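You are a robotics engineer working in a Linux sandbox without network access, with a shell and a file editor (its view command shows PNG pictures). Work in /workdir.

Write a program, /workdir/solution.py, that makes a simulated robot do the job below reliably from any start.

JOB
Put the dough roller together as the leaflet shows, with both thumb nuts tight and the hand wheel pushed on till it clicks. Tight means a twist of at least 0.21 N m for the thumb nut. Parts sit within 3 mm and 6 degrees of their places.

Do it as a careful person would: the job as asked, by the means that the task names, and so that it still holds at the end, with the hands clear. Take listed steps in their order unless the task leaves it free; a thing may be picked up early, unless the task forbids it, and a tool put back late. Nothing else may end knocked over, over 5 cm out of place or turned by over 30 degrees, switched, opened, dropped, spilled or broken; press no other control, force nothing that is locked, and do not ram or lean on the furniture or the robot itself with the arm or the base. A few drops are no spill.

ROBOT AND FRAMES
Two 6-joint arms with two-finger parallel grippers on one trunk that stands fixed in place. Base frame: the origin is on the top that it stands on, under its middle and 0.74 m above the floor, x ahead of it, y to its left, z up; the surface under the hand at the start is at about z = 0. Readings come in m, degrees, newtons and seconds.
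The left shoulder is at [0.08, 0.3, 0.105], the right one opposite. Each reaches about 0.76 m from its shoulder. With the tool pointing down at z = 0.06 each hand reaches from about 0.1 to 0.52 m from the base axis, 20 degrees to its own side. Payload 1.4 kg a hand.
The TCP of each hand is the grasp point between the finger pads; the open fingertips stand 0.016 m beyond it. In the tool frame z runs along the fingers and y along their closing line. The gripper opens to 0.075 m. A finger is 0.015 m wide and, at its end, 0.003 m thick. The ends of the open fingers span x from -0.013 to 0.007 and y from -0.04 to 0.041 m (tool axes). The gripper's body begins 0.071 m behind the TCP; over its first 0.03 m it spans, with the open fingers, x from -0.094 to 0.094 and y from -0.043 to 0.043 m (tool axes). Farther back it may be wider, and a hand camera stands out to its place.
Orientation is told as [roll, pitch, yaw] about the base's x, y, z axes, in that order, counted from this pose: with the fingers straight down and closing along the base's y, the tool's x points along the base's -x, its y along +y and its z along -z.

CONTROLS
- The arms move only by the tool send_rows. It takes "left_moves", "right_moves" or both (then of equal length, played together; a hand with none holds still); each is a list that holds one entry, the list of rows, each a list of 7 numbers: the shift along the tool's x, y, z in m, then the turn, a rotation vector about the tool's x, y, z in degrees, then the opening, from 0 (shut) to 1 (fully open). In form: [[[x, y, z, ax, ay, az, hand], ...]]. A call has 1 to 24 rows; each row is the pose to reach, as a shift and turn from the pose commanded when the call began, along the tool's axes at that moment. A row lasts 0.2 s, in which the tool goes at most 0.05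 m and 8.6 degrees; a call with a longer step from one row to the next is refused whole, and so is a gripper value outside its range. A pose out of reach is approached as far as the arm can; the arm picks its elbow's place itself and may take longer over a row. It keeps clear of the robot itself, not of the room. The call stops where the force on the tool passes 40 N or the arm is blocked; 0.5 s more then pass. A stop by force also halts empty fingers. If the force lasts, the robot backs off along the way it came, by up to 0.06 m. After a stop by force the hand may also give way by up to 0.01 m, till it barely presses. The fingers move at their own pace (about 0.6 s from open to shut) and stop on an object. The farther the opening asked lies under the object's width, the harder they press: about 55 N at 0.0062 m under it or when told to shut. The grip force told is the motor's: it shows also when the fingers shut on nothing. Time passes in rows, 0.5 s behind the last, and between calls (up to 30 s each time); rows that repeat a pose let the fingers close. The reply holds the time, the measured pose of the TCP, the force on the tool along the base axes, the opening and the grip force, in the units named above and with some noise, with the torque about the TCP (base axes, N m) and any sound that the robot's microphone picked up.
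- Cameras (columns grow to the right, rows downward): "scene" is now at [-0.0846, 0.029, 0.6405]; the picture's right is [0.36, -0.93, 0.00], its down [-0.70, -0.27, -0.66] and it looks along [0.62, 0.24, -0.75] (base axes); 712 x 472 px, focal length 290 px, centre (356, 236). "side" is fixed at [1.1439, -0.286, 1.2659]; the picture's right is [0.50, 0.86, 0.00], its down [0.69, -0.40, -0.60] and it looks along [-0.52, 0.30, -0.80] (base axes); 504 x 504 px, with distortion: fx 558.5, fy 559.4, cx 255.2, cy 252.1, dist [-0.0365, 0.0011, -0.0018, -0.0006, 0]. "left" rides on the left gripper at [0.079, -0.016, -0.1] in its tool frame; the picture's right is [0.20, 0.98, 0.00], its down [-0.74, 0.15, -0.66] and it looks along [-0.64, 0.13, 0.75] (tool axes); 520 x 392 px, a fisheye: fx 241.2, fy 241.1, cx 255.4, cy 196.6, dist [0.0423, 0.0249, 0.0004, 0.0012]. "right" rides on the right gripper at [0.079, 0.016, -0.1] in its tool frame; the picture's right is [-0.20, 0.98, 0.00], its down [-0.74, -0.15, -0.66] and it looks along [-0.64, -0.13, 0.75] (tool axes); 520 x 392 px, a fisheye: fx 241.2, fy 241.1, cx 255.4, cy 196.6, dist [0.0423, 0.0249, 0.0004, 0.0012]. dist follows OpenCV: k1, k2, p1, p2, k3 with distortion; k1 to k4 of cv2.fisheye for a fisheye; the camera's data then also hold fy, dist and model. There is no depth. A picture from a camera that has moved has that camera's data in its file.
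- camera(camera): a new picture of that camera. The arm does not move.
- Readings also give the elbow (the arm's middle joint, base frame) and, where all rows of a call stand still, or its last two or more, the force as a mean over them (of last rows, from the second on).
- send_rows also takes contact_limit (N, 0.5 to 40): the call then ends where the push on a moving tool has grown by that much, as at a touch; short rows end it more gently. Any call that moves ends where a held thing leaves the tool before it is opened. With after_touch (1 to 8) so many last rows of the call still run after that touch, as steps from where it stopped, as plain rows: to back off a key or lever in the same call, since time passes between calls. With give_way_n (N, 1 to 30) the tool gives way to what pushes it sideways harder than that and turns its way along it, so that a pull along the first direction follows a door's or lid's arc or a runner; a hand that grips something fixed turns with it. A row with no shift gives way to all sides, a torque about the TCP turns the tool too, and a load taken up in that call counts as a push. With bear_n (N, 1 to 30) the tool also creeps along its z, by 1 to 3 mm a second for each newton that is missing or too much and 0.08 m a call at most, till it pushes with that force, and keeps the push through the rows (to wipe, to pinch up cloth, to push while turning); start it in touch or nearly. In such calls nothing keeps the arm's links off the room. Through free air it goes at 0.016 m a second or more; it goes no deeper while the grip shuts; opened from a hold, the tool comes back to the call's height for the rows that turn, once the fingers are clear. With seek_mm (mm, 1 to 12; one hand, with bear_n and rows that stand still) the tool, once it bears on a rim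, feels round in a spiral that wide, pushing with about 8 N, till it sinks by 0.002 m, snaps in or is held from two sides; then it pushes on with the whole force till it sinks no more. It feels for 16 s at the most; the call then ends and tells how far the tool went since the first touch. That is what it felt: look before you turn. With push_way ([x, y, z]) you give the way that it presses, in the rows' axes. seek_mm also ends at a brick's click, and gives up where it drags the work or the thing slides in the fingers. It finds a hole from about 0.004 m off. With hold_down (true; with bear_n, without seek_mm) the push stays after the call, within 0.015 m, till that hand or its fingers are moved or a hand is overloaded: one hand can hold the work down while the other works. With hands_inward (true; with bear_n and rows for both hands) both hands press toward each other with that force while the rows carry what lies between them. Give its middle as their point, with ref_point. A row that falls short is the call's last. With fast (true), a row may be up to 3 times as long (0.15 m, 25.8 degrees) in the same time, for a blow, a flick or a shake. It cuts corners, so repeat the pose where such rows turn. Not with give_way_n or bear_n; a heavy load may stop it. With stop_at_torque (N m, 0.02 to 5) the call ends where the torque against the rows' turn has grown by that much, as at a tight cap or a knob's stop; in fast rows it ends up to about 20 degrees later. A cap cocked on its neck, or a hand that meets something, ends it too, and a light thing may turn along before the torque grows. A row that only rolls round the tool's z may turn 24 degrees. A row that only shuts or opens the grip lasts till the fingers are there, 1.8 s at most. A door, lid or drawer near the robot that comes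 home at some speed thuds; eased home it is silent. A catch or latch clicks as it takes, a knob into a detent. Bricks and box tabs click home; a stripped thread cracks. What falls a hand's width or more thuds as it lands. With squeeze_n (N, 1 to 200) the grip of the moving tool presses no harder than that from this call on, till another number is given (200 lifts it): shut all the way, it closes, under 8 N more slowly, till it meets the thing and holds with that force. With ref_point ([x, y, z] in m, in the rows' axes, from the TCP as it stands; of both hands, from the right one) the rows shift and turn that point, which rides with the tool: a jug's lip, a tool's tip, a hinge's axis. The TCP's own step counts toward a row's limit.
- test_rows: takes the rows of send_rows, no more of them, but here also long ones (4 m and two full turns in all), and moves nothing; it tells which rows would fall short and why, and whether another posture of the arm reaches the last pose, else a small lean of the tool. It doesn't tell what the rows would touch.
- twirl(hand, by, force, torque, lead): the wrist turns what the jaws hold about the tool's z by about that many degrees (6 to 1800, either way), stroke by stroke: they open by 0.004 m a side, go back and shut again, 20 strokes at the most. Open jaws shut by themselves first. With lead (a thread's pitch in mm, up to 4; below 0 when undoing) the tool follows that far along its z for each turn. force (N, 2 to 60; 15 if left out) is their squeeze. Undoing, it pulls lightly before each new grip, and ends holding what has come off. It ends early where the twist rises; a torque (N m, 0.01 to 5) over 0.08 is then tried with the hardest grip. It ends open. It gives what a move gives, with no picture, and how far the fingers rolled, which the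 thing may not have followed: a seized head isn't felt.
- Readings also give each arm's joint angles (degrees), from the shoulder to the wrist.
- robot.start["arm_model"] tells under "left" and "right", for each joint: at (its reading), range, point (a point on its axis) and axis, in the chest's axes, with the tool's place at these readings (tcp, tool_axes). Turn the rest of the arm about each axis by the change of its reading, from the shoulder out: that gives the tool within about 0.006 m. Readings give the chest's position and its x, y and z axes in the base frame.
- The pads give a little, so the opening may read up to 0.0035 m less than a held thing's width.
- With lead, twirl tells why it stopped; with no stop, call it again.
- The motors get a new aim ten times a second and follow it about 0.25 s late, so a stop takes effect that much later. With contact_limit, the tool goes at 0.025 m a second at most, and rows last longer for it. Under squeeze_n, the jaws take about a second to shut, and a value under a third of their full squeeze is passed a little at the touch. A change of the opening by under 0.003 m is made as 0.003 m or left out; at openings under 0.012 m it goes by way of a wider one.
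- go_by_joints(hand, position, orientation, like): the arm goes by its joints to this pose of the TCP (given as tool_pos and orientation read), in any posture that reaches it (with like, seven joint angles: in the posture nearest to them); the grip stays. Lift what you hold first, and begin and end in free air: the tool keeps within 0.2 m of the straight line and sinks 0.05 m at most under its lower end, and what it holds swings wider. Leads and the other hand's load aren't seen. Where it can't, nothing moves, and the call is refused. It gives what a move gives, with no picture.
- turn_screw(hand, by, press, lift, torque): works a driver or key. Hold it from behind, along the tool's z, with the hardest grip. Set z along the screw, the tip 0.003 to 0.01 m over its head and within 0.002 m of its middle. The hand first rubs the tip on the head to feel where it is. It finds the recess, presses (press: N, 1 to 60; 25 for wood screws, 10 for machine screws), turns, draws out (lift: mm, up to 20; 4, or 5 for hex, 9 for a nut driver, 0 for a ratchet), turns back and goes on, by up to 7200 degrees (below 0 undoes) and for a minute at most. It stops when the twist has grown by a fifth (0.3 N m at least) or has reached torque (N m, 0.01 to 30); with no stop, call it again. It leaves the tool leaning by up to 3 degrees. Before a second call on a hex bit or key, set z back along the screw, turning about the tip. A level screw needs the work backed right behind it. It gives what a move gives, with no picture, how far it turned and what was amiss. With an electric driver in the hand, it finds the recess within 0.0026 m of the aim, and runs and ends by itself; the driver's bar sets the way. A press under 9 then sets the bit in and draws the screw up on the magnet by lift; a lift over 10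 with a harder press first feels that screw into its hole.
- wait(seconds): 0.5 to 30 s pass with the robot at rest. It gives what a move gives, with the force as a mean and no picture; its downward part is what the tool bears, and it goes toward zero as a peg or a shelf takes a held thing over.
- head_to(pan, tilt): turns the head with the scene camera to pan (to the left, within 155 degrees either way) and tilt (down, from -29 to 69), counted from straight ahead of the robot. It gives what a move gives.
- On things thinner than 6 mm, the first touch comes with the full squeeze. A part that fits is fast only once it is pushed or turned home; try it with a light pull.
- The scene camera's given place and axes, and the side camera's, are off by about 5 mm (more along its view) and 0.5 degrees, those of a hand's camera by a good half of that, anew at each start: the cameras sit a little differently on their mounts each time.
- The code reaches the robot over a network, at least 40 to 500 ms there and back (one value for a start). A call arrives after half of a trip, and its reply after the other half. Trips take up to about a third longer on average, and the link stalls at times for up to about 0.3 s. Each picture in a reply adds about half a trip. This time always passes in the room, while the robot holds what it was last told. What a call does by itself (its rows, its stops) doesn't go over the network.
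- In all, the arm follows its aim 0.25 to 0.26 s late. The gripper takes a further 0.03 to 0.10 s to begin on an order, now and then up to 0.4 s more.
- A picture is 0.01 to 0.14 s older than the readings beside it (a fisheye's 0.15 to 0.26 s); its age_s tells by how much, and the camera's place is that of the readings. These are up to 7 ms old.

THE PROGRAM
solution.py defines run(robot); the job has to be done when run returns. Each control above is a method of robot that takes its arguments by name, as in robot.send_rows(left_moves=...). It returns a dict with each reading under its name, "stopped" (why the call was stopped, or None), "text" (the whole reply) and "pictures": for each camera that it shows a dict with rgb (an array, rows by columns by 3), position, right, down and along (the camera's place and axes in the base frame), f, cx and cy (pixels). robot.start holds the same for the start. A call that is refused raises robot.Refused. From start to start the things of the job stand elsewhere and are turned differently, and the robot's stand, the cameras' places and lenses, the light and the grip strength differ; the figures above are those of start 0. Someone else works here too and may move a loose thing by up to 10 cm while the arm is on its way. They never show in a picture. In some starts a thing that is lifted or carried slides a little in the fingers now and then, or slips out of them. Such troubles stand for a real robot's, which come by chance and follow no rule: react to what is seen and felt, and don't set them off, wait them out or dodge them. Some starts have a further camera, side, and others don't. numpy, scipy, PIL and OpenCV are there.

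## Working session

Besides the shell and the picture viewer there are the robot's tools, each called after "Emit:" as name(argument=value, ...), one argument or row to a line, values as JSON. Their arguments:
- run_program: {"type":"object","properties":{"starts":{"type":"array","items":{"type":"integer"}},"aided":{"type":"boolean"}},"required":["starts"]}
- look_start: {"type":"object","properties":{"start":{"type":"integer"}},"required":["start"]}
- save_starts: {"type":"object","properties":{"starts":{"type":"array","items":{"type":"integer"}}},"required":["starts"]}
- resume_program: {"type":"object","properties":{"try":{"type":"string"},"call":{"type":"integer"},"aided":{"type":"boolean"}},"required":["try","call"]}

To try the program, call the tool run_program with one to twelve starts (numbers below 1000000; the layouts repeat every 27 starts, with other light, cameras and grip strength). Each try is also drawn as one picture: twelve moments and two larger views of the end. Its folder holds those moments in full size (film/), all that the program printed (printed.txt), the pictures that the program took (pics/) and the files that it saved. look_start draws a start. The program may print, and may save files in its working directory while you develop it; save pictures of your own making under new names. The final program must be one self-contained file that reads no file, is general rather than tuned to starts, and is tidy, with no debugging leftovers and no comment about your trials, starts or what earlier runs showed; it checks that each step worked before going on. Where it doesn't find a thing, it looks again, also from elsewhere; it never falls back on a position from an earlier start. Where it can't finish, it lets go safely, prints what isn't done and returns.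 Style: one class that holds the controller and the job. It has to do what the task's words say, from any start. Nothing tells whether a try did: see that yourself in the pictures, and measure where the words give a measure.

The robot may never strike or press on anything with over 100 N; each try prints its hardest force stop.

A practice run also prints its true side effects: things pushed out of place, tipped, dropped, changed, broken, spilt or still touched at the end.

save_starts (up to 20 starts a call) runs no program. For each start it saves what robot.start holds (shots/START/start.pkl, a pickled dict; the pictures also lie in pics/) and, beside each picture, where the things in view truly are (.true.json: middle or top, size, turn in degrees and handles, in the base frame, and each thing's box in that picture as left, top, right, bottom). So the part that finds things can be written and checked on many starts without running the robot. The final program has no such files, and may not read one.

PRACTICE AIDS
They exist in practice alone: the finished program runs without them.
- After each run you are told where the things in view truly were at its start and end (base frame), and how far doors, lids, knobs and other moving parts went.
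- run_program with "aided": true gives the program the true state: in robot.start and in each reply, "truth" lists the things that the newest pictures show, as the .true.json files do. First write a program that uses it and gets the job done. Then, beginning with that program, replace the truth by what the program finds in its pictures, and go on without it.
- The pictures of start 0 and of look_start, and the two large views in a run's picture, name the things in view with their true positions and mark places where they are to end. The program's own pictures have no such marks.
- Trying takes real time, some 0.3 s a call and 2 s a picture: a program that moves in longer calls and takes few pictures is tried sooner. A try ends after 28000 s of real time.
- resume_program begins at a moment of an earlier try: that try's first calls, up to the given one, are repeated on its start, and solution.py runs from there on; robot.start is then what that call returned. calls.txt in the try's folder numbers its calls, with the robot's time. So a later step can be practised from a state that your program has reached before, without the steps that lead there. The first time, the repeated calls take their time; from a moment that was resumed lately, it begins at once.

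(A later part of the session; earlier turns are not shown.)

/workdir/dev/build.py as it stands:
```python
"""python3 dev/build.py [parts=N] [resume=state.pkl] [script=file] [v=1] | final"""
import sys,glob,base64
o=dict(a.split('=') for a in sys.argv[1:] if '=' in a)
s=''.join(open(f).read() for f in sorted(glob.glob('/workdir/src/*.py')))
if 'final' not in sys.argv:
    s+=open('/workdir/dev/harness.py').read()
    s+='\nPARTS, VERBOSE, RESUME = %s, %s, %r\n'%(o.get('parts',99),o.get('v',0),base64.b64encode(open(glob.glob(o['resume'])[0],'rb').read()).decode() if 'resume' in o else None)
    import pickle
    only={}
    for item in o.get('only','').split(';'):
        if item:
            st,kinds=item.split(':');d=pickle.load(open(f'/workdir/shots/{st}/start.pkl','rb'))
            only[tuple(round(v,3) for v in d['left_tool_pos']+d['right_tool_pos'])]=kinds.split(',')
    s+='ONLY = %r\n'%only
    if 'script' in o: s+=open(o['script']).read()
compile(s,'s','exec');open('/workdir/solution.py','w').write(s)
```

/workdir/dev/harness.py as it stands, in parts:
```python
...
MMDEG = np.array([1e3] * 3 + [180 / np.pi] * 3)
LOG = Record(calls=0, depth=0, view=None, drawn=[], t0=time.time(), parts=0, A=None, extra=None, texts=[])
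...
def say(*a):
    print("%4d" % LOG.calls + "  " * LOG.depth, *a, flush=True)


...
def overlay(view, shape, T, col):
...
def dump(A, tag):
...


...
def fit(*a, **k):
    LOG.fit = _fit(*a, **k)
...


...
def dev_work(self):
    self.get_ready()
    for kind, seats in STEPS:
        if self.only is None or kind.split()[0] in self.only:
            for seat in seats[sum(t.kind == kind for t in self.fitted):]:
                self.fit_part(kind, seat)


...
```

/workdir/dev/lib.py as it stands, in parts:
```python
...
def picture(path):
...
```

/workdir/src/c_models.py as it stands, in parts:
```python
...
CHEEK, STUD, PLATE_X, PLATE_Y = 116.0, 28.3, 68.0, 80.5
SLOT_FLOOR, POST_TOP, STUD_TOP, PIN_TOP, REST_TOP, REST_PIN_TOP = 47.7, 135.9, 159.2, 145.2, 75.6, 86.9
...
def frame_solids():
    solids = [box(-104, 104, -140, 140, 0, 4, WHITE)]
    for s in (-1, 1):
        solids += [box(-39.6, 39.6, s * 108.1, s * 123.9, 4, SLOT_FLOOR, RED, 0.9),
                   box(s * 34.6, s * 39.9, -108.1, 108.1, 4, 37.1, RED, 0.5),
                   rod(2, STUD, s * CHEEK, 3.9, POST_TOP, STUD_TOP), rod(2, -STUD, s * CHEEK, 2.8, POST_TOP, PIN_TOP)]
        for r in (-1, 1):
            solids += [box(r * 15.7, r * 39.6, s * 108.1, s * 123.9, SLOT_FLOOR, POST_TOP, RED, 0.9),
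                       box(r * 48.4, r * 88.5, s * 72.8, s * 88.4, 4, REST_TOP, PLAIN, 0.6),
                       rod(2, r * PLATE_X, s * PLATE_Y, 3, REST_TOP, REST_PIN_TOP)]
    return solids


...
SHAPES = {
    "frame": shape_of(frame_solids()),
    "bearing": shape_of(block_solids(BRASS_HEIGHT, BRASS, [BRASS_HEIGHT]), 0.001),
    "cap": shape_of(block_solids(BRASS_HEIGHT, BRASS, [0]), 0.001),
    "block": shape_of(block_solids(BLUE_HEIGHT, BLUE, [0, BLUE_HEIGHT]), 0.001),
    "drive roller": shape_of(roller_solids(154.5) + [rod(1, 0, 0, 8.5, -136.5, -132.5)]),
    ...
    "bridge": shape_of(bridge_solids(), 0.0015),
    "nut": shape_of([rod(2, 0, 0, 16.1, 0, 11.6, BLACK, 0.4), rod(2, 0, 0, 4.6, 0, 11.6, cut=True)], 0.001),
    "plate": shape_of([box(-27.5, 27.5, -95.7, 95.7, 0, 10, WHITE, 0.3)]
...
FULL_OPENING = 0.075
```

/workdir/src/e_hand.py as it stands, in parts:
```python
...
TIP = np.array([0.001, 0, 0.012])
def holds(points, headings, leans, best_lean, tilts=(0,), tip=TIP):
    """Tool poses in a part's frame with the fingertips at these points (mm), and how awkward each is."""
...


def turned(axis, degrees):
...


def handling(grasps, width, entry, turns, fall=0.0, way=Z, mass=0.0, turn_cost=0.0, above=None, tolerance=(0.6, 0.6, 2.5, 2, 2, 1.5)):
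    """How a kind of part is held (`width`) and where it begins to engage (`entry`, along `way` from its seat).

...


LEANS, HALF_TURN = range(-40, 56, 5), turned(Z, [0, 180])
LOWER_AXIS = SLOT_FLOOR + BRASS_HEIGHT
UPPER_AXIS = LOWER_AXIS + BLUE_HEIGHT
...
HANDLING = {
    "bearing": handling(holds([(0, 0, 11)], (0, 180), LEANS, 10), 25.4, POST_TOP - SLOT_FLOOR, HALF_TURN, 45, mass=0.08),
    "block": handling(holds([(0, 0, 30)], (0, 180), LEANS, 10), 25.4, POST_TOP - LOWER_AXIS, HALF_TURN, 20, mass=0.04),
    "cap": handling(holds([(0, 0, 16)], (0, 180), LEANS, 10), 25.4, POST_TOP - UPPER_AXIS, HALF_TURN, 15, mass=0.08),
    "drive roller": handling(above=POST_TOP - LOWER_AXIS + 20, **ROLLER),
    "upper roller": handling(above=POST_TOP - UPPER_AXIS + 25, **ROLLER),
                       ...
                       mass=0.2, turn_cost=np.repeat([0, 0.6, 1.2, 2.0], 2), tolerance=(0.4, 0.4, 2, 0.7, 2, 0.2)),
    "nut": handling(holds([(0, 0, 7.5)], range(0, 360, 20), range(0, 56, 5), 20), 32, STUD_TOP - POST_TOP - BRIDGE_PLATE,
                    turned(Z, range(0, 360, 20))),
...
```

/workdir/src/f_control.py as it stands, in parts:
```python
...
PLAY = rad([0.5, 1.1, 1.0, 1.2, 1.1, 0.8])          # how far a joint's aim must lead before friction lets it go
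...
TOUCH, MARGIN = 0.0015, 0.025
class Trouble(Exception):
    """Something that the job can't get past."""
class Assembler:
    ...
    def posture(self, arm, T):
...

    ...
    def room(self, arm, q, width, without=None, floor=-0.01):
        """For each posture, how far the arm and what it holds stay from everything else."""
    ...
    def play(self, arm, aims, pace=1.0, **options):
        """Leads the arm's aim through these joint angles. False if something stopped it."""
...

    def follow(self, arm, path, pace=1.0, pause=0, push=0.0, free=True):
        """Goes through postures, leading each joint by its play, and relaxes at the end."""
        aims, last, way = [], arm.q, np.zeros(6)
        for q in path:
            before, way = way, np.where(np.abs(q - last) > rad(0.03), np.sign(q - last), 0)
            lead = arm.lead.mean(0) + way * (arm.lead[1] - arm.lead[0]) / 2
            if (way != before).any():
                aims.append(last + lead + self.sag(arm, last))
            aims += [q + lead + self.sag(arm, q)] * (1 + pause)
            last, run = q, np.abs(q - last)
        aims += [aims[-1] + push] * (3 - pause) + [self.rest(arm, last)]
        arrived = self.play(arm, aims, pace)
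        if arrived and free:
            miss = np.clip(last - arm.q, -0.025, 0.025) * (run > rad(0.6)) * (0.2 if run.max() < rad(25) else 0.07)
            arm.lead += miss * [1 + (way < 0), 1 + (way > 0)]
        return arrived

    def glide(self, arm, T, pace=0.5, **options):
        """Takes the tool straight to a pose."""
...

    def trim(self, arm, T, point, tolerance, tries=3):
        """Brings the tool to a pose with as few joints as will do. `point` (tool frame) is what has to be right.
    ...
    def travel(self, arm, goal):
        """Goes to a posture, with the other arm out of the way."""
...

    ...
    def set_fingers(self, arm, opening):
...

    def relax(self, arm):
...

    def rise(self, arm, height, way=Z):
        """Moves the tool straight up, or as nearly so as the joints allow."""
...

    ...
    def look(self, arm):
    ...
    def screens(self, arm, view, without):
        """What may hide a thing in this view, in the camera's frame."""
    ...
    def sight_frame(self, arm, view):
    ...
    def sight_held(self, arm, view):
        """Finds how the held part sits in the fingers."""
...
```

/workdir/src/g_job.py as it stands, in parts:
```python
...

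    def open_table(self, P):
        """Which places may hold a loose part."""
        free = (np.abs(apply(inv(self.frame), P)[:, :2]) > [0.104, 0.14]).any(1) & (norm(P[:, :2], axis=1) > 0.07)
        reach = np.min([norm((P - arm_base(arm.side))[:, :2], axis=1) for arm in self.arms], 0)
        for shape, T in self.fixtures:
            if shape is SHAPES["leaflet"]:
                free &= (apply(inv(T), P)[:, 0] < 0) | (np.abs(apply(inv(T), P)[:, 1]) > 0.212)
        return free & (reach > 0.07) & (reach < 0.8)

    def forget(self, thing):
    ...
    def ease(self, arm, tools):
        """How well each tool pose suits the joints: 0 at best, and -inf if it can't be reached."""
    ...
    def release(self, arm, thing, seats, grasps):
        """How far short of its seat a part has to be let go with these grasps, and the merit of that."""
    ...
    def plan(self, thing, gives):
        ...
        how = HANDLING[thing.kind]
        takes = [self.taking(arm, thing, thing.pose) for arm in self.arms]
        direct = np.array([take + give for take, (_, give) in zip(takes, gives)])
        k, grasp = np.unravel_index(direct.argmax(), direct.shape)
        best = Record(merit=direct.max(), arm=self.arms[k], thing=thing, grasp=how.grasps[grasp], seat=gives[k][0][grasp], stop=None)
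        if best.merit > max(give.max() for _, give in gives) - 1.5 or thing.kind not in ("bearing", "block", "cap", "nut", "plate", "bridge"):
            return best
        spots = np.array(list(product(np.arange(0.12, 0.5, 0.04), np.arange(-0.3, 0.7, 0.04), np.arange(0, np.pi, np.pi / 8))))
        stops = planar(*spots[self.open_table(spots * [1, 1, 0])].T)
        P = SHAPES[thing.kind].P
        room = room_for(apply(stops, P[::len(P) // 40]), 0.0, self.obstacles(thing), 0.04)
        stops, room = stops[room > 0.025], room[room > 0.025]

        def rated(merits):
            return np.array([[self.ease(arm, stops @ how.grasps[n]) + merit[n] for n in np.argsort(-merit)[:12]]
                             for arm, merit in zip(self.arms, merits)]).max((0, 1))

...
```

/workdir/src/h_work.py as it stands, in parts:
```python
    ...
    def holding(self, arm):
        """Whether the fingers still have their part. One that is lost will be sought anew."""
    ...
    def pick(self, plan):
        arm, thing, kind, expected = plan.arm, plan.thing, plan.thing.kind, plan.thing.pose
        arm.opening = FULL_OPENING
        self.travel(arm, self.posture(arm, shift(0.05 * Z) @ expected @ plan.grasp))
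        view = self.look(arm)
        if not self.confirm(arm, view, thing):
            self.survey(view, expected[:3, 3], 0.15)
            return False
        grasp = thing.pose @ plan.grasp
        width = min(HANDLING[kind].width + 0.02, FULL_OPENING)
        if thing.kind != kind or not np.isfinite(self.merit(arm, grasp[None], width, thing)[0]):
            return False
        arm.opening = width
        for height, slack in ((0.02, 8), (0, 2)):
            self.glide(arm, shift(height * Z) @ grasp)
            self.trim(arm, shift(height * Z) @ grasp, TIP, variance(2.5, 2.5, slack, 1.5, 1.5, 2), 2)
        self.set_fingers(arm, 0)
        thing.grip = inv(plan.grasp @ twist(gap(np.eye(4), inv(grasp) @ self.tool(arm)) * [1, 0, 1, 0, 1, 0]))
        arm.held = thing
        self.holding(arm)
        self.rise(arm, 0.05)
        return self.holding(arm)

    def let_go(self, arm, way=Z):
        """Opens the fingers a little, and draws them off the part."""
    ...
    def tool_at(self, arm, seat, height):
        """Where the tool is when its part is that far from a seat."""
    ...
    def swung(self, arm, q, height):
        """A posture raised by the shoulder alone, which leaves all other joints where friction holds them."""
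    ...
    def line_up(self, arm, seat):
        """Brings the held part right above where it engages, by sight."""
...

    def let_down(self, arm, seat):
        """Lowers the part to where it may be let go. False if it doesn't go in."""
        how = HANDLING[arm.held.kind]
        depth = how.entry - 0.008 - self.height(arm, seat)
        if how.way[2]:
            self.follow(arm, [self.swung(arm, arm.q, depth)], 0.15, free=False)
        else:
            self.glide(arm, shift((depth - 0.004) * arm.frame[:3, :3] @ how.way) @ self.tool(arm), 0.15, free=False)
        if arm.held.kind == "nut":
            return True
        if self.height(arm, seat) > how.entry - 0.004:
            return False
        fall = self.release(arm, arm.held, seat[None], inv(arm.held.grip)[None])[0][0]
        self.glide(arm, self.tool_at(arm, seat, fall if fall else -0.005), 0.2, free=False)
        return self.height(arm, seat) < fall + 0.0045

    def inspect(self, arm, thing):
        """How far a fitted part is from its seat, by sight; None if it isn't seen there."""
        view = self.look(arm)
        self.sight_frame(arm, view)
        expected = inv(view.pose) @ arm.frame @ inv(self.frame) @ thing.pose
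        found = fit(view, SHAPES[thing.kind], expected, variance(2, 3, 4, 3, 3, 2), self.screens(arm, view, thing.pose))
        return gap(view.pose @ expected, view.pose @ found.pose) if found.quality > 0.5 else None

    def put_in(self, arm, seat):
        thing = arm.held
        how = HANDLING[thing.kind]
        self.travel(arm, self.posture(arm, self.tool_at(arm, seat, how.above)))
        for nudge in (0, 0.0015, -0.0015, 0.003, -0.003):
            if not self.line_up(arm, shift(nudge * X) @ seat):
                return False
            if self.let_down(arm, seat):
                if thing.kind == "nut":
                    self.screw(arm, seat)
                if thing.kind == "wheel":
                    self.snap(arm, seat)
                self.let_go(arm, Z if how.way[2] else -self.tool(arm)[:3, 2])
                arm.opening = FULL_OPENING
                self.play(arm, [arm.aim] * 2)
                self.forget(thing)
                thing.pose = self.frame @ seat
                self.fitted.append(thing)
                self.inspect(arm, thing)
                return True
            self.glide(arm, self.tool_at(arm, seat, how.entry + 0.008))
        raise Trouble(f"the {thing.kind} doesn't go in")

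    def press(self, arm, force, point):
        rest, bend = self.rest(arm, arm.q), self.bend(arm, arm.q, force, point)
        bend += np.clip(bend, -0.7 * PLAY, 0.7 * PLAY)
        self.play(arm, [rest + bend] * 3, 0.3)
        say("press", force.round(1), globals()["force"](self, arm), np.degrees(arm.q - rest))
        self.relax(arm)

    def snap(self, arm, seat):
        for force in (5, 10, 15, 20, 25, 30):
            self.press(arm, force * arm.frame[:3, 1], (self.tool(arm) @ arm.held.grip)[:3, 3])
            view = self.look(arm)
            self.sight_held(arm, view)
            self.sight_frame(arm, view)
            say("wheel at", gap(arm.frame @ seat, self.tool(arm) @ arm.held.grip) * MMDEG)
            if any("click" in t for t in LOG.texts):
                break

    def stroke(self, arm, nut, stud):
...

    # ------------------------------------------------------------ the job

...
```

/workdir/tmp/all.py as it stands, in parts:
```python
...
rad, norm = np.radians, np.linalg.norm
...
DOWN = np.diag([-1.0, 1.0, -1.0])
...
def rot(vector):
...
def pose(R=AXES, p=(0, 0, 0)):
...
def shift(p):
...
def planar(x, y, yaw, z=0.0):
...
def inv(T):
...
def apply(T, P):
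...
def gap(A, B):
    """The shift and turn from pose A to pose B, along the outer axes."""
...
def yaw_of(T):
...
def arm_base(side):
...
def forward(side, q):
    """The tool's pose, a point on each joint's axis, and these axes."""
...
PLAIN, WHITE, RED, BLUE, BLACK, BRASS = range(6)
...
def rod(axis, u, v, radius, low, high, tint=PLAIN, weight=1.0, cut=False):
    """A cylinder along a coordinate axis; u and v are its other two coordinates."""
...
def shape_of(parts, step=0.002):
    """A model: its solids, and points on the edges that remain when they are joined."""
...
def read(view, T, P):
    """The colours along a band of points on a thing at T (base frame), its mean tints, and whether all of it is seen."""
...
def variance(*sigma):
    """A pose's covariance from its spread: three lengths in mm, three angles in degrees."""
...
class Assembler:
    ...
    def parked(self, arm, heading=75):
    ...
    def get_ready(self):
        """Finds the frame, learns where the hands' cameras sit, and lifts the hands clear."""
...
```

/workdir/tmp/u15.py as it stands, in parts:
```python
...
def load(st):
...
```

View /workdir/start0/pics/000_scene.png

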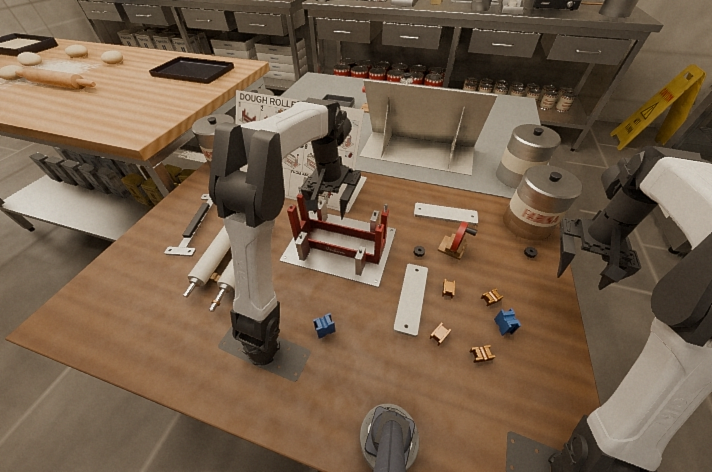

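View /workdir/start0/pics/000_side.png

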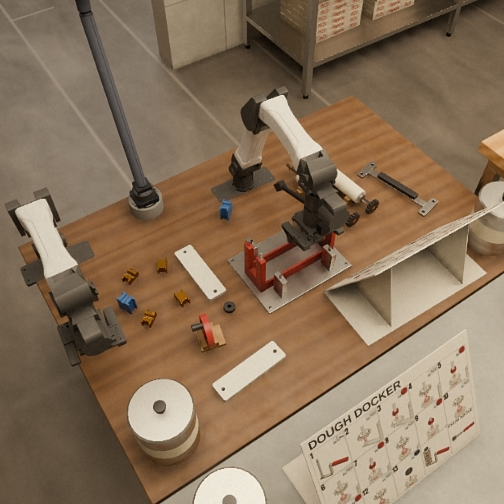

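```bash
cd /workdir && python3 - <<'E'
import re
def sub(f,a,b,n=1):
    s=open(f).read(); assert a in s,(f,a); open(f,'w').write(s.replace(a,b,n))
c='src/c_models.py'
sub(c,'rod(2, -STUD, s * CHEEK, 2.8, POST_TOP, PIN_TOP)]','rod(2, -STUD, s * CHEEK, 3.6, POST_TOP, PIN_TOP, weight=0.3)]')
sub(c,'''    "nut": shape_of([rod(2, 0, 0, 16.1, 0, 11.6, BLACK, 0.4), rod(2, 0, 0, 4.6, 0, 11.6, cut=True)], 0.001),''',
'''    "nut": shape_of([rod(2, 0, 0, 15.7, 5.5, 16.8, BLACK, 0.4), rod(2, 0, 0, 10.3, 0, 5.5, weight=0.3),
                     rod(2, 0, 0, 4.6, 0, 16.8, cut=True)], 0.001),''')
e='src/e_hand.py'
sub(e,'''"nut": handling(holds([(0, 0, 7.5)], range(0, 360, 20), range(0, 56, 5), 20), 32,''','''"nut": handling(holds([NUT_RIM], range(0, 360, 20), range(0, 56, 5), 20), 31,''')
sub(e,'LOWER_AXIS = SLOT','NUT_RIM = (0, 0, 11)\nLOWER_AXIS = SLOT')
sub(e,'POST_TOP - UPPER_AXIS, HALF_TURN, 15, mass','POST_TOP - UPPER_AXIS, HALF_TURN, 21, mass')
h='src/h_work.py'
s=open(h).read()
a=s.index('    def let_down');b=s.index('    def inspect')
s=s[:a]+'''    def locate(self, arm):
        """Finds the frame and the held part in one picture. False if the part is gone."""
        view = self.look(arm)
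        if self.holding(arm):
            self.sight_held(arm, view)
        self.sight_frame(arm, view)
        return arm.held is not None

    def let_down(self, arm, seat):
        """Lowers the part to where it may be let go. False if it doesn't go in."""
        how = HANDLING[arm.held.kind]
        depth = how.entry - 0.016 - self.height(arm, seat)
        if how.way[2]:
            self.follow(arm, [self.swung(arm, arm.q, depth)], 0.15, free=False)
        else:
            self.glide(arm, shift(depth * arm.frame[:3, :3] @ how.way) @ self.tool(arm), 0.15, free=False)
        say("felt height %.1f" % (1e3 * self.height(arm, seat)), force(self, arm))
        if not self.locate(arm) or self.height(arm, seat) > how.entry - 0.0035:
            return False
        say("seen height %.1f" % (1e3 * self.height(arm, seat)))
        fall = self.release(arm, arm.held, seat[None], inv(arm.held.grip)[None])[0][0]
        if arm.held.kind != "nut" and self.height(arm, seat) > fall + 0.002:
            self.glide(arm, self.tool_at(arm, seat, fall if fall else -0.005), 0.2, free=False)
        return True

'''+s[b:]
s=s.replace('''            view = self.look(arm)
            if not self.holding(arm):
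                return False
            self.sight_held(arm, view)
            self.sight_frame(arm, view)
            entry =''','''            if not self.locate(arm):
                return False
            entry =''')
a=s.index('    def put_in');b=s.index('    # ------------------------------------------------------------ the job')
s=s[:a]+'''    def put_in(self, arm, seat):
        thing = arm.held
        how = HANDLING[thing.kind]
        self.travel(arm, self.posture(arm, self.tool_at(arm, seat, how.above)))
        for nudge in (0, 0.0015, -0.0015, 0.003, -0.003):
            if not self.line_up(arm, shift(nudge * X) @ seat):
                return False
            if self.let_down(arm, seat):
                if thing.kind == "nut":
                    self.screw(arm, seat)
                elif thing.kind == "wheel" and METHOD(self) == 1:
                    self.snap(arm, seat)
                    self.let_go(arm, -self.tool(arm)[:3, 2])
                else:
                    self.let_go(arm, Z if how.way[2] else -self.tool(arm)[:3, 2])
                self.set_fingers(arm, FULL_OPENING)
                self.forget(thing)
                thing.pose = self.frame @ seat
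                self.fitted.append(thing)
                self.inspect(arm, thing)
                if thing.kind == "wheel":
                    self.inspect(arm, next(t for t in self.fitted if t.kind == "drive roller"))
                    if METHOD(self) == 2:
                        self.push_on(thing, seat)
                return True
            if not arm.held:
                return False
            self.glide(arm, self.tool_at(arm, seat, how.entry + 0.008))
        raise Trouble(f"the {thing.kind} doesn't go in")

    def press(self, arm, force, point):
        rest, bend = self.rest(arm, arm.q), self.bend(arm, arm.q, force, point)
        bend += np.clip(bend, -0.7 * PLAY, 0.7 * PLAY)
        before = self.tool(arm)
        self.play(arm, [rest + bend] * 4, 0.3)
        say("press", force.round(1), globals()["force"](self, arm), "aim", np.degrees(bend), "moved", gap(before, self.tool(arm)) * MMDEG)
        say(self.reply["text"][:60].replace("\\n", " | "))
        self.play(arm, [self.rest(arm, arm.q)] * 2, 0.5)

    def snap(self, arm, seat):
        for force in (5, 10, 15, 20, 25, 30):
            self.press(arm, force * arm.frame[:3, 1], (self.tool(arm) @ arm.held.grip)[:3, 3])
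            self.locate(arm)
            say("wheel at", gap(arm.frame @ seat, self.tool(arm) @ arm.held.grip) * MMDEG)
            if any("click" in t for t in LOG.texts):
                break

    def push_on(self, wheel, seat):
        dump(self, "push")
        R = Rotation.from_euler("ZXY", [(a, -90 - b, 0) for a, b in product(range(-20, 21, 10), range(0, 31, 10))], degrees=True)
        R = (R.as_matrix()[:, None] @ turned(Z, range(0, 360, 30))[:, :3, :3]).reshape(-1, 3, 3)
        tools = pose(R, -0.009 * Y - R @ [0.001, 0, 0.016])
        centre = shift(seat[:3, 3])
        merit = [np.min([self.merit(arm, self.frame @ centre @ shift(-d * Y) @ tools, 0.022, None) for d in (0.004, 0.05)], 0) - 30 * (1 - R[:, 1, 2]) for arm in self.arms]
        k, n = np.unravel_index(np.argmax(merit), np.shape(merit))
        arm, tool = self.arms[k], tools[n]
        say("push with", arm.name, np.max(merit), tool[:3, :3])
        arm.opening = 0.022
        self.travel(arm, self.posture(arm, self.frame @ centre @ shift(-0.05 * Y) @ tool))
        for d in (0.03, 0.02):
            self.sight_frame(arm, self.look(arm))
            self.glide(arm, arm.frame @ centre @ shift(-d * Y) @ tool)
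            self.trim(arm, arm.frame @ centre @ shift(-d * Y) @ tool, TIP, variance(1.5, 3, 1.5, 3, 3, 3))
        self.inspect(arm, wheel)
        self.glide(arm, arm.frame @ centre @ shift(0.005 * Y) @ tool, 0.15, free=False)
        for force in (5, 10, 15, 20, 25, 30):
            self.press(arm, force * arm.frame[:3, 1], apply(self.tool(arm), TIP))
            self.inspect(arm, wheel)
            say("tool at", gap(arm.frame @ centre @ tool, self.tool(arm)) * MMDEG)
            if any("click" in t for t in LOG.texts):
                break
        self.rise(arm, 0.05, -self.frame[:3, 1])
        self.inspect(arm, wheel)

    def stroke(self, arm, nut, stud):
        """The longest clockwise run of grasps round a stud that the arm can follow."""
        best = []
        for lean in range(0, 51, 5):
            grasps = holds([NUT_RIM], np.arange(270, -270, -7.5), [lean], 0)[0]
            tools = shift([[0 * Z], [0.012 * Z]]) @ stud @ grasps
            fine = (self.ease(arm, tools) > -0.3).all(0)
            if fine.any():
                fine[fine] = (self.room(arm, self.posture(arm, tools[:, fine]), 0.046, nut) > TOUCH).all(0)
            for run in np.split(np.arange(len(fine)), np.flatnonzero(np.diff(fine)) + 1):
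                run = run[max(len(run) - 22, 0) // 2:][:22]
                if fine[run[0]] and len(run) > len(best):
                    best = grasps[run]
        return best

    def screw(self, arm, seat):
        nut = arm.held
        stud = shift(seat[:3, 3])
        grasps = self.stroke(arm, nut, self.frame @ stud)
        say("stroke", len(grasps) * 7.5, grasps[0][:3, 2], np.degrees(self.posture(arm, self.frame @ stud @ grasps[[0, -1]])))
        dump(self, "screw")
        here = self.tool(arm) @ nut.grip
        tools = shift(here[:3, 3]) @ turned(Z, np.arange(-7.5, -121, -7.5)) @ shift(-here[:3, 3] - 0.003 * Z) @ self.tool(arm)
        tools = tools[np.cumprod(np.isfinite(self.merit(arm, tools, 0.034, nut))) > 0]
        say("first turn", len(tools) * 7.5)
        if len(tools):
            self.follow(arm, self.posture(arm, tools), free=False)
        height = self.height(arm, seat)
        say("nut at", gap(arm.frame @ seat, self.tool(arm) @ arm.held.grip) * MMDEG, force(self, arm))
        nut.pose, arm.held = self.tool(arm) @ nut.grip, None
        self.relax(arm)
        self.set_fingers(arm, 0.048)
        tight = 0
        for k in range(40):
            path = self.posture(arm, arm.frame @ shift(height * Z) @ stud @ grasps)
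            self.follow(arm, path[np.abs(path - arm.q).max(1).argmin()::-1])
            if k % 3 == 0 or tight:
                view = self.look(arm)
                self.sight_frame(arm, view)
                expected = inv(view.pose) @ arm.frame @ shift(height * Z) @ stud
                found = fit(view, SHAPES["nut"], expected, variance(0.7, 0.7, 3, 0.5, 0.5, 0.1), self.screens(arm, view, nut.pose), wide=True)
                overlay(view, SHAPES["nut"], found.pose, 1)
                seen = gap(arm.frame @ stud, view.pose @ found.pose)
                say("nut seen q %.2f" % found.quality, seen * MMDEG, "expected %.1f" % (height * 1e3), "tool off", gap(arm.frame @ shift(seen[2] * Z) @ stud @ grasps[0], self.tool(arm)) * MMDEG)
                height = max(seen[2], 0)
            self.set_fingers(arm, 0.029 - 0.001 * max(tight - 1, 0))
            grip = self.reply[arm.name + "_grip_force"]
            path = self.posture(arm, arm.frame @ shift((height - 0.001) * Z) @ stud @ grasps[1:])
            self.follow(arm, path, free=False, relax=False)
            torque = self.reply[arm.name + "_torque"]
            say("turned", k, gap(arm.frame @ shift(height * Z) @ stud @ grasps[-1], self.tool(arm)) * MMDEG, force(self, arm), grip, torque, np.degrees(arm.aim - arm.q))
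            tight += abs(torque[2]) > 0.22 and height < 0.003
            self.relax(arm)
            self.set_fingers(arm, 0.048)
            height = max(height - 0.00125 * len(grasps) * 7.5 / 360, 0)
            if tight > 4 or any("crack" in t for t in LOG.texts):
                break
        self.rise(arm, 0.05)

'''+s[b:]
open(h,'w').write(s)
f='src/f_control.py'
sub(f,'pause=0, push=0.0, free=True):','pause=0, relax=True, free=True):')
sub(f,'aims += [aims[-1] + push] * (3 - pause) + [self.rest(arm, last)]','aims += [aims[-1]] * (3 - pause) + [self.rest(arm, last)] * relax')
g='src/g_job.py'
sub(g,'''        stops = planar(*spots[self.open_table(spots * [1, 1, 0])].T)''','''        stops = planar(*spots[self.open_table(spots * [1, 1, 0], 0.18)].T)''')
sub(g,'def open_table(self, P):','def open_table(self, P, nearest=0.07):')
sub(g,'(reach > 0.07)','(reach > nearest)')
open('dev/harness.py','a').write('''

def METHOD(A):
    return 2 if A.only and "m2" in A.only else 1
''')
E
cat > tmp/v1.py <<'E'
exec(open('tmp/u15.py').read().split("if __name__")[0])
for st in range(27):
    A=load(st)
    r=lambda t:[int(1e3*norm((t.pose[:3,3]-arm_base(s))[:2])) for s in (1,-1)]
    print(st,(A.frame[:2,3]*1e3).round(),'%.0f'%np.degrees(yaw_of(A.frame)),len(A.things),' '.join('%s%d'%(t.kind[:3],min(r(t))) for t in A.things))
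E
python3 tmp/v1.py; cat dev/lib.py
```

```text
0 [401. 265.] 4 12 whe514 pla362 pla642 bri481 blo139 blo273 cap303 cap389 bea225 bea342 nut502 nut466
1 [407. 184.] -1 14 dri282 upp297 whe402 pla371 pla610 bri496 blo161 blo358 bea274 bea358 cap279 cap316 nut531 nut199
2 [335. 253.] 10 11 whe438 pla369 pla612 blo203 blo171 bea105 bea264 cap277 cap365 nut512 nut594
3 [407. 206.] 6 14 dri308 upp340 pla431 pla384 bri474 blo289 blo627 bea235 bea488 cap266 cap353 nut223 whe467 nut326
4 [401. 186.] 4 14 upp350 dri322 whe464 pla458 pla228 bri453 blo329 blo234 cap238 bea169 bea322 cap369 nut569 nut638
5 [318. 255.] 13 11 whe422 pla262 pla483 blo557 blo351 cap351 cap382 bea496 nut247 bea237 nut394
6 [432. 120.] -4 13 dri278 pla370 pla496 bri461 blo138 blo449 cap243 cap335 nut395 nut248 bea309 upp319 bea651
7 [443.  98.] -7 14 upp342 dri337 whe369 pla397 pla606 bri462 blo111 blo527 cap235 bea282 cap234 bea341 nut490 nut206
8 [450.  93.] -7 14 dri356 upp375 whe366 pla376 pla583 bri479 blo354 blo477 cap283 bea155 cap232 bea272 nut264 nut265
9 [400. 171.] 5 13 dri269 whe405 pla399 pla581 bri418 blo374 blo296 bea572 cap245 cap268 bea284 nut262 nut493
10 [418. 154.] 3 13 dri345 whe420 pla370 pla380 bri402 blo162 blo323 bea623 cap285 cap350 bea272 nut509 upp349
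11 [358. 256.] 12 11 whe458 pla431 pla581 blo258 bea260 bea236 cap355 cap326 nut426 nut328 blo370
12 [393. 223.] 9 11 whe534 pla379 pla577 blo225 blo391 cap440 bea254 bea299 cap364 nut377 nut173
13 [440.  83.] -12 14 dri384 upp407 whe389 pla381 pla563 bri515 blo284 blo135 cap235 bea281 cap160 bea333 nut252 nut275
14 [357. 255.] 7 12 whe529 pla531 pla234 bri482 blo159 bea245 bea255 cap356 cap400 blo457 nut359 nut391
15 [460. 207.] -3 14 dri367 upp405 whe424 pla348 bri538 blo391 blo173 bea250 cap395 bea163 cap280 nut217 pla626 nut511
16 [432. 108.] -7 13 upp351 whe386 pla349 pla583 bri518 blo400 blo148 bea143 cap287 cap219 nut200 nut268 dri308
17 [414.  64.] -8 13 dri292 upp305 whe362 pla565 bri380 blo570 blo385 cap152 cap263 bea217 pla225 nut202 nut343
18 [430. 144.] -1 14 dri330 upp346 whe401 pla361 pla627 bri442 blo239 blo241 bea191 cap346 cap298 bea296 nut515 nut246
19 [405. 101.] -44 13 dri504 upp541 whe223 pla251 pla190 bri645 blo289 blo213 bea212 bea133 nut143 nut121 cap130
20 [427.  82.] -12 14 dri362 upp386 whe339 pla323 pla509 bri446 blo245 blo215 bea373 cap182 bea206 cap159 nut606 nut270
21 [418. 163.] 1 14 dri271 upp299 whe392 pla569 pla415 bri443 blo255 blo232 cap293 cap241 bea212 bea214 nut170 nut499
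22 [389. 132.] -2 12 whe385 pla361 pla504 bri482 blo174 blo287 bea409 cap201 bea195 nut289 nut220 cap289
23 [408. 215.] -4 14 dri354 upp392 whe488 pla511 pla138 bri515 blo135 blo550 bea405 cap287 cap300 bea361 nut346 nut213
24 [358. 215.] 0 12 whe360 pla384 pla517 bri511 blo243 blo121 cap254 bea244 bea307 cap241 nut543 nut370
25 [402. 120.] -7 14 dri316 whe339 pla313 pla595 bri422 blo228 blo429 bea188 bea434 cap266 cap255 nut106 nut484 upp374
26 [339.  86.] -14 14 dri278 upp298 whe231 pla304 pla197 bri453 blo97 cap175 cap142 bea99 bea279 nut571 nut169 blo254
import glob,json,pickle,sys,time
import os
_s=''.join(open(_f).read() for _f in sorted(glob.glob('/workdir/src/*.py')));open('/workdir/tmp/all.py','w').write(_s);exec(compile(_s,'/workdir/tmp/all.py','exec'))
np.set_printoptions(suppress=True,linewidth=170,precision=4)
def picture(path):
    d=json.load(open(path+'.json')); d['rgb']=cv2.imread(path+'.png')[...,::-1].copy(); return d
def sheet(ims,cols,out,gamma=1):
    h=max(i.shape[0] for i in ims);w=max(i.shape[1] for i in ims);rows=-(-len(ims)//cols)
    W=np.zeros((rows*h,cols*w,3),np.uint8)
    for k,im in enumerate(ims): W[k//cols*h:k//cols*h+im.shape[0],k%cols*w:k%cols*w+im.shape[1]]=im
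    cv2.imwrite(out,(255*(W[...,::-1]/255.)**gamma).astype(np.uint8))
COLS=[(0,255,0),(0,255,255),(255,0,255),(255,255,0)]
def draw(view,items,sc=2,crop=None,occ=True):
    "items: (shape, pose in camera frame)"
    im=cv2.resize(view.rgb,None,fx=sc,fy=sc,interpolation=cv2.INTER_CUBIC);im=(255*(im/255.)**.8).astype(np.uint8);us=[]
    for k,(sh,T) in enumerate(items):
        P=edges_in(view,sh,T,[it for j,it in enumerate(items) if j!=k] if occ else ())[0]
        if not len(P): us.append(np.zeros((0,2)));continue
        uv=project(view,apply(T,P));us.append(uv)
        for u in (uv+.5)*sc-.5: cv2.circle(im,(int(round(u[0])),int(round(u[1]))),0 if sc<4 else 1,COLS[k%4],-1)
    if crop is not None and len(us[0]):
        lo=np.maximum((us[0].min(0)-crop)*sc,0).astype(int);hi=((us[0].max(0)+crop)*sc).astype(int);im=im[lo[1]:hi[1],lo[0]:hi[0]]
    return im[::-1,::-1].copy() if view.fisheye else im
def tintim(v):
    C=np.array([[0,0,0],[255,255,255],[255,0,0],[0,80,255],[0,200,0],[255,200,0]]);im=np.clip(np.tensordot(v.tints,C,(0,0)),0,255).astype(np.uint8);im[v.free==0]//=4;im[v.free==0]+=40
    return im[::-1,::-1].copy() if v.fisheye else im
def scenes(st): return [f[:-4] for f in sorted(glob.glob(glob.glob(f'/workdir/runs/00[789]_start{st}/pics')[0]+'/*scene.png'))]
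```

```bash
cd /workdir && cat >> dev/harness.py <<'E'


def probe(A):
    arm = A.arms[0]
    A.travel(arm, A.parked(arm, -75))
    for lean, roll in product((-40, -20, 0, 20), (0, 90, -90)):
        out = np.array([np.cos(rad(-75)), np.sin(rad(-75)), 0])
        R = rot(rad(-75) * Z) @ rot(-rad(lean) * Y) @ DOWN @ rot(rad(roll) * Z)
        rs = np.r_[0.3, np.arange(0.2, 0.05, -0.01)]
        T = pose(R, arm_base(1) + rs[:, None] * out + 0.015 * Z)
        steps = gap(np.eye(4), inv(forward(1, arm.aim)[0]) @ T)
        moves = np.column_stack([steps[:, :3], np.degrees(steps[:, 3:]), [0.6] * len(steps)])
        r = A.robot.r.test_rows(left_moves=[moves.tolist()])
        say("probe", lean, roll, r["text"][:700] if isinstance(r, dict) else r)
        say("  ease", np.isfinite(A.ease(arm, T)).astype(int))
E
sed -i 's/^    self.get_ready()\n    for kind/XX/' dev/harness.py && python3 - <<'E'
s=open('/workdir/dev/harness.py').read()
s=s.replace("    self.get_ready()\n    for kind","    self.get_ready()\n    if self.only and 'probe' in self.only:\n        probe(self)\n    for kind")
open('/workdir/dev/harness.py','w').write(s)
E
(python3 tmp/u15.py 1 3 4 & python3 tmp/u15.py 18 21 15; wait) ; python3 dev/build.py only='3:bearing,drive,block,upper,cap;1:bearing,drive,wheel;18:bearing,drive,wheel,m2;4:bridge,nut;21:bridge,nut;7:probe'
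```

```text
1 2s beari:L-0.7f15 beari:R-0.9f15 drive:L-0.2 block:L-0.5f9 block:R-1.8f0 upper:L-0.1 cap:L-1.2f21 cap:R-0.8f18 bridg:L-1.9f3 nut:L-0.0 nut:L-0.1 plate:L-2.6f3 plate:L-inf(give-1.4 take-inf) wheel:R-1.4
18 3s beari:L-0.8f18 beari:R-0.8f15 drive:L-0.2 block:L-0.5f9 block:R-0.5f0 upper:L-0.1 cap:L-1.2f21 cap:R-0.7f18 bridg:L-1.9f3 nut:L-0.0 nut:R-0.2 plate:L-inf(give-inf take0.0) plate:L-inf(give-1.4 take-inf) wheel:R-1.4
3 2s beari:L-0.6f15 beari:R-0.9f15 drive:L-0.2 block:L-0.4f9 block:L-0.9f0 upper:L-0.1 cap:L-0.9f21 cap:L-0.5f15 bridg:L-1.7f3 nut:L-0.0 nut:L-0.1 plate:L-2.1f3 plate:R-3.0>L-1.4f3 wheel:R-1.4
21 3s beari:L-0.6f15 beari:L-0.7f18 drive:L-0.2 block:L-0.5f9 block:R-0.6f0 upper:L-0.1 cap:L-0.8f21 cap:L-0.5f15 bridg:L-0.8f3 nut:L-0.3 nut:R-0.3 plate:L-inf(give-inf take-0.0) plate:L-3.2>L-1.4f3 wheel:R-1.4
4 2s beari:L-0.6f15 beari:L-0.8f18 drive:L-0.2 block:L-0.4f9 block:R-0.6f0 upper:L-0.1 cap:L-1.0f21 cap:R-0.7f18 bridg:L-0.7f3 nut:L-0.1 nut:R-0.3 plate:L-2.0f3 plate:L-inf(give-1.4 take-inf) wheel:R-1.4
15 2s beari:L-0.7f18 beari:L-0.7f18 drive:L-0.2 block:L-0.5f9 block:R-1.0f0 upper:L-0.2 cap:L-0.8f21 cap:L-0.5f15 bridg:L-inf(give-2.2 take-inf) nut:L-0.2 nut:L-0.5 plate:L-inf(give-inf take0.0) plate:R-3.3>L-1.4f3 wheel:R-1.4
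```

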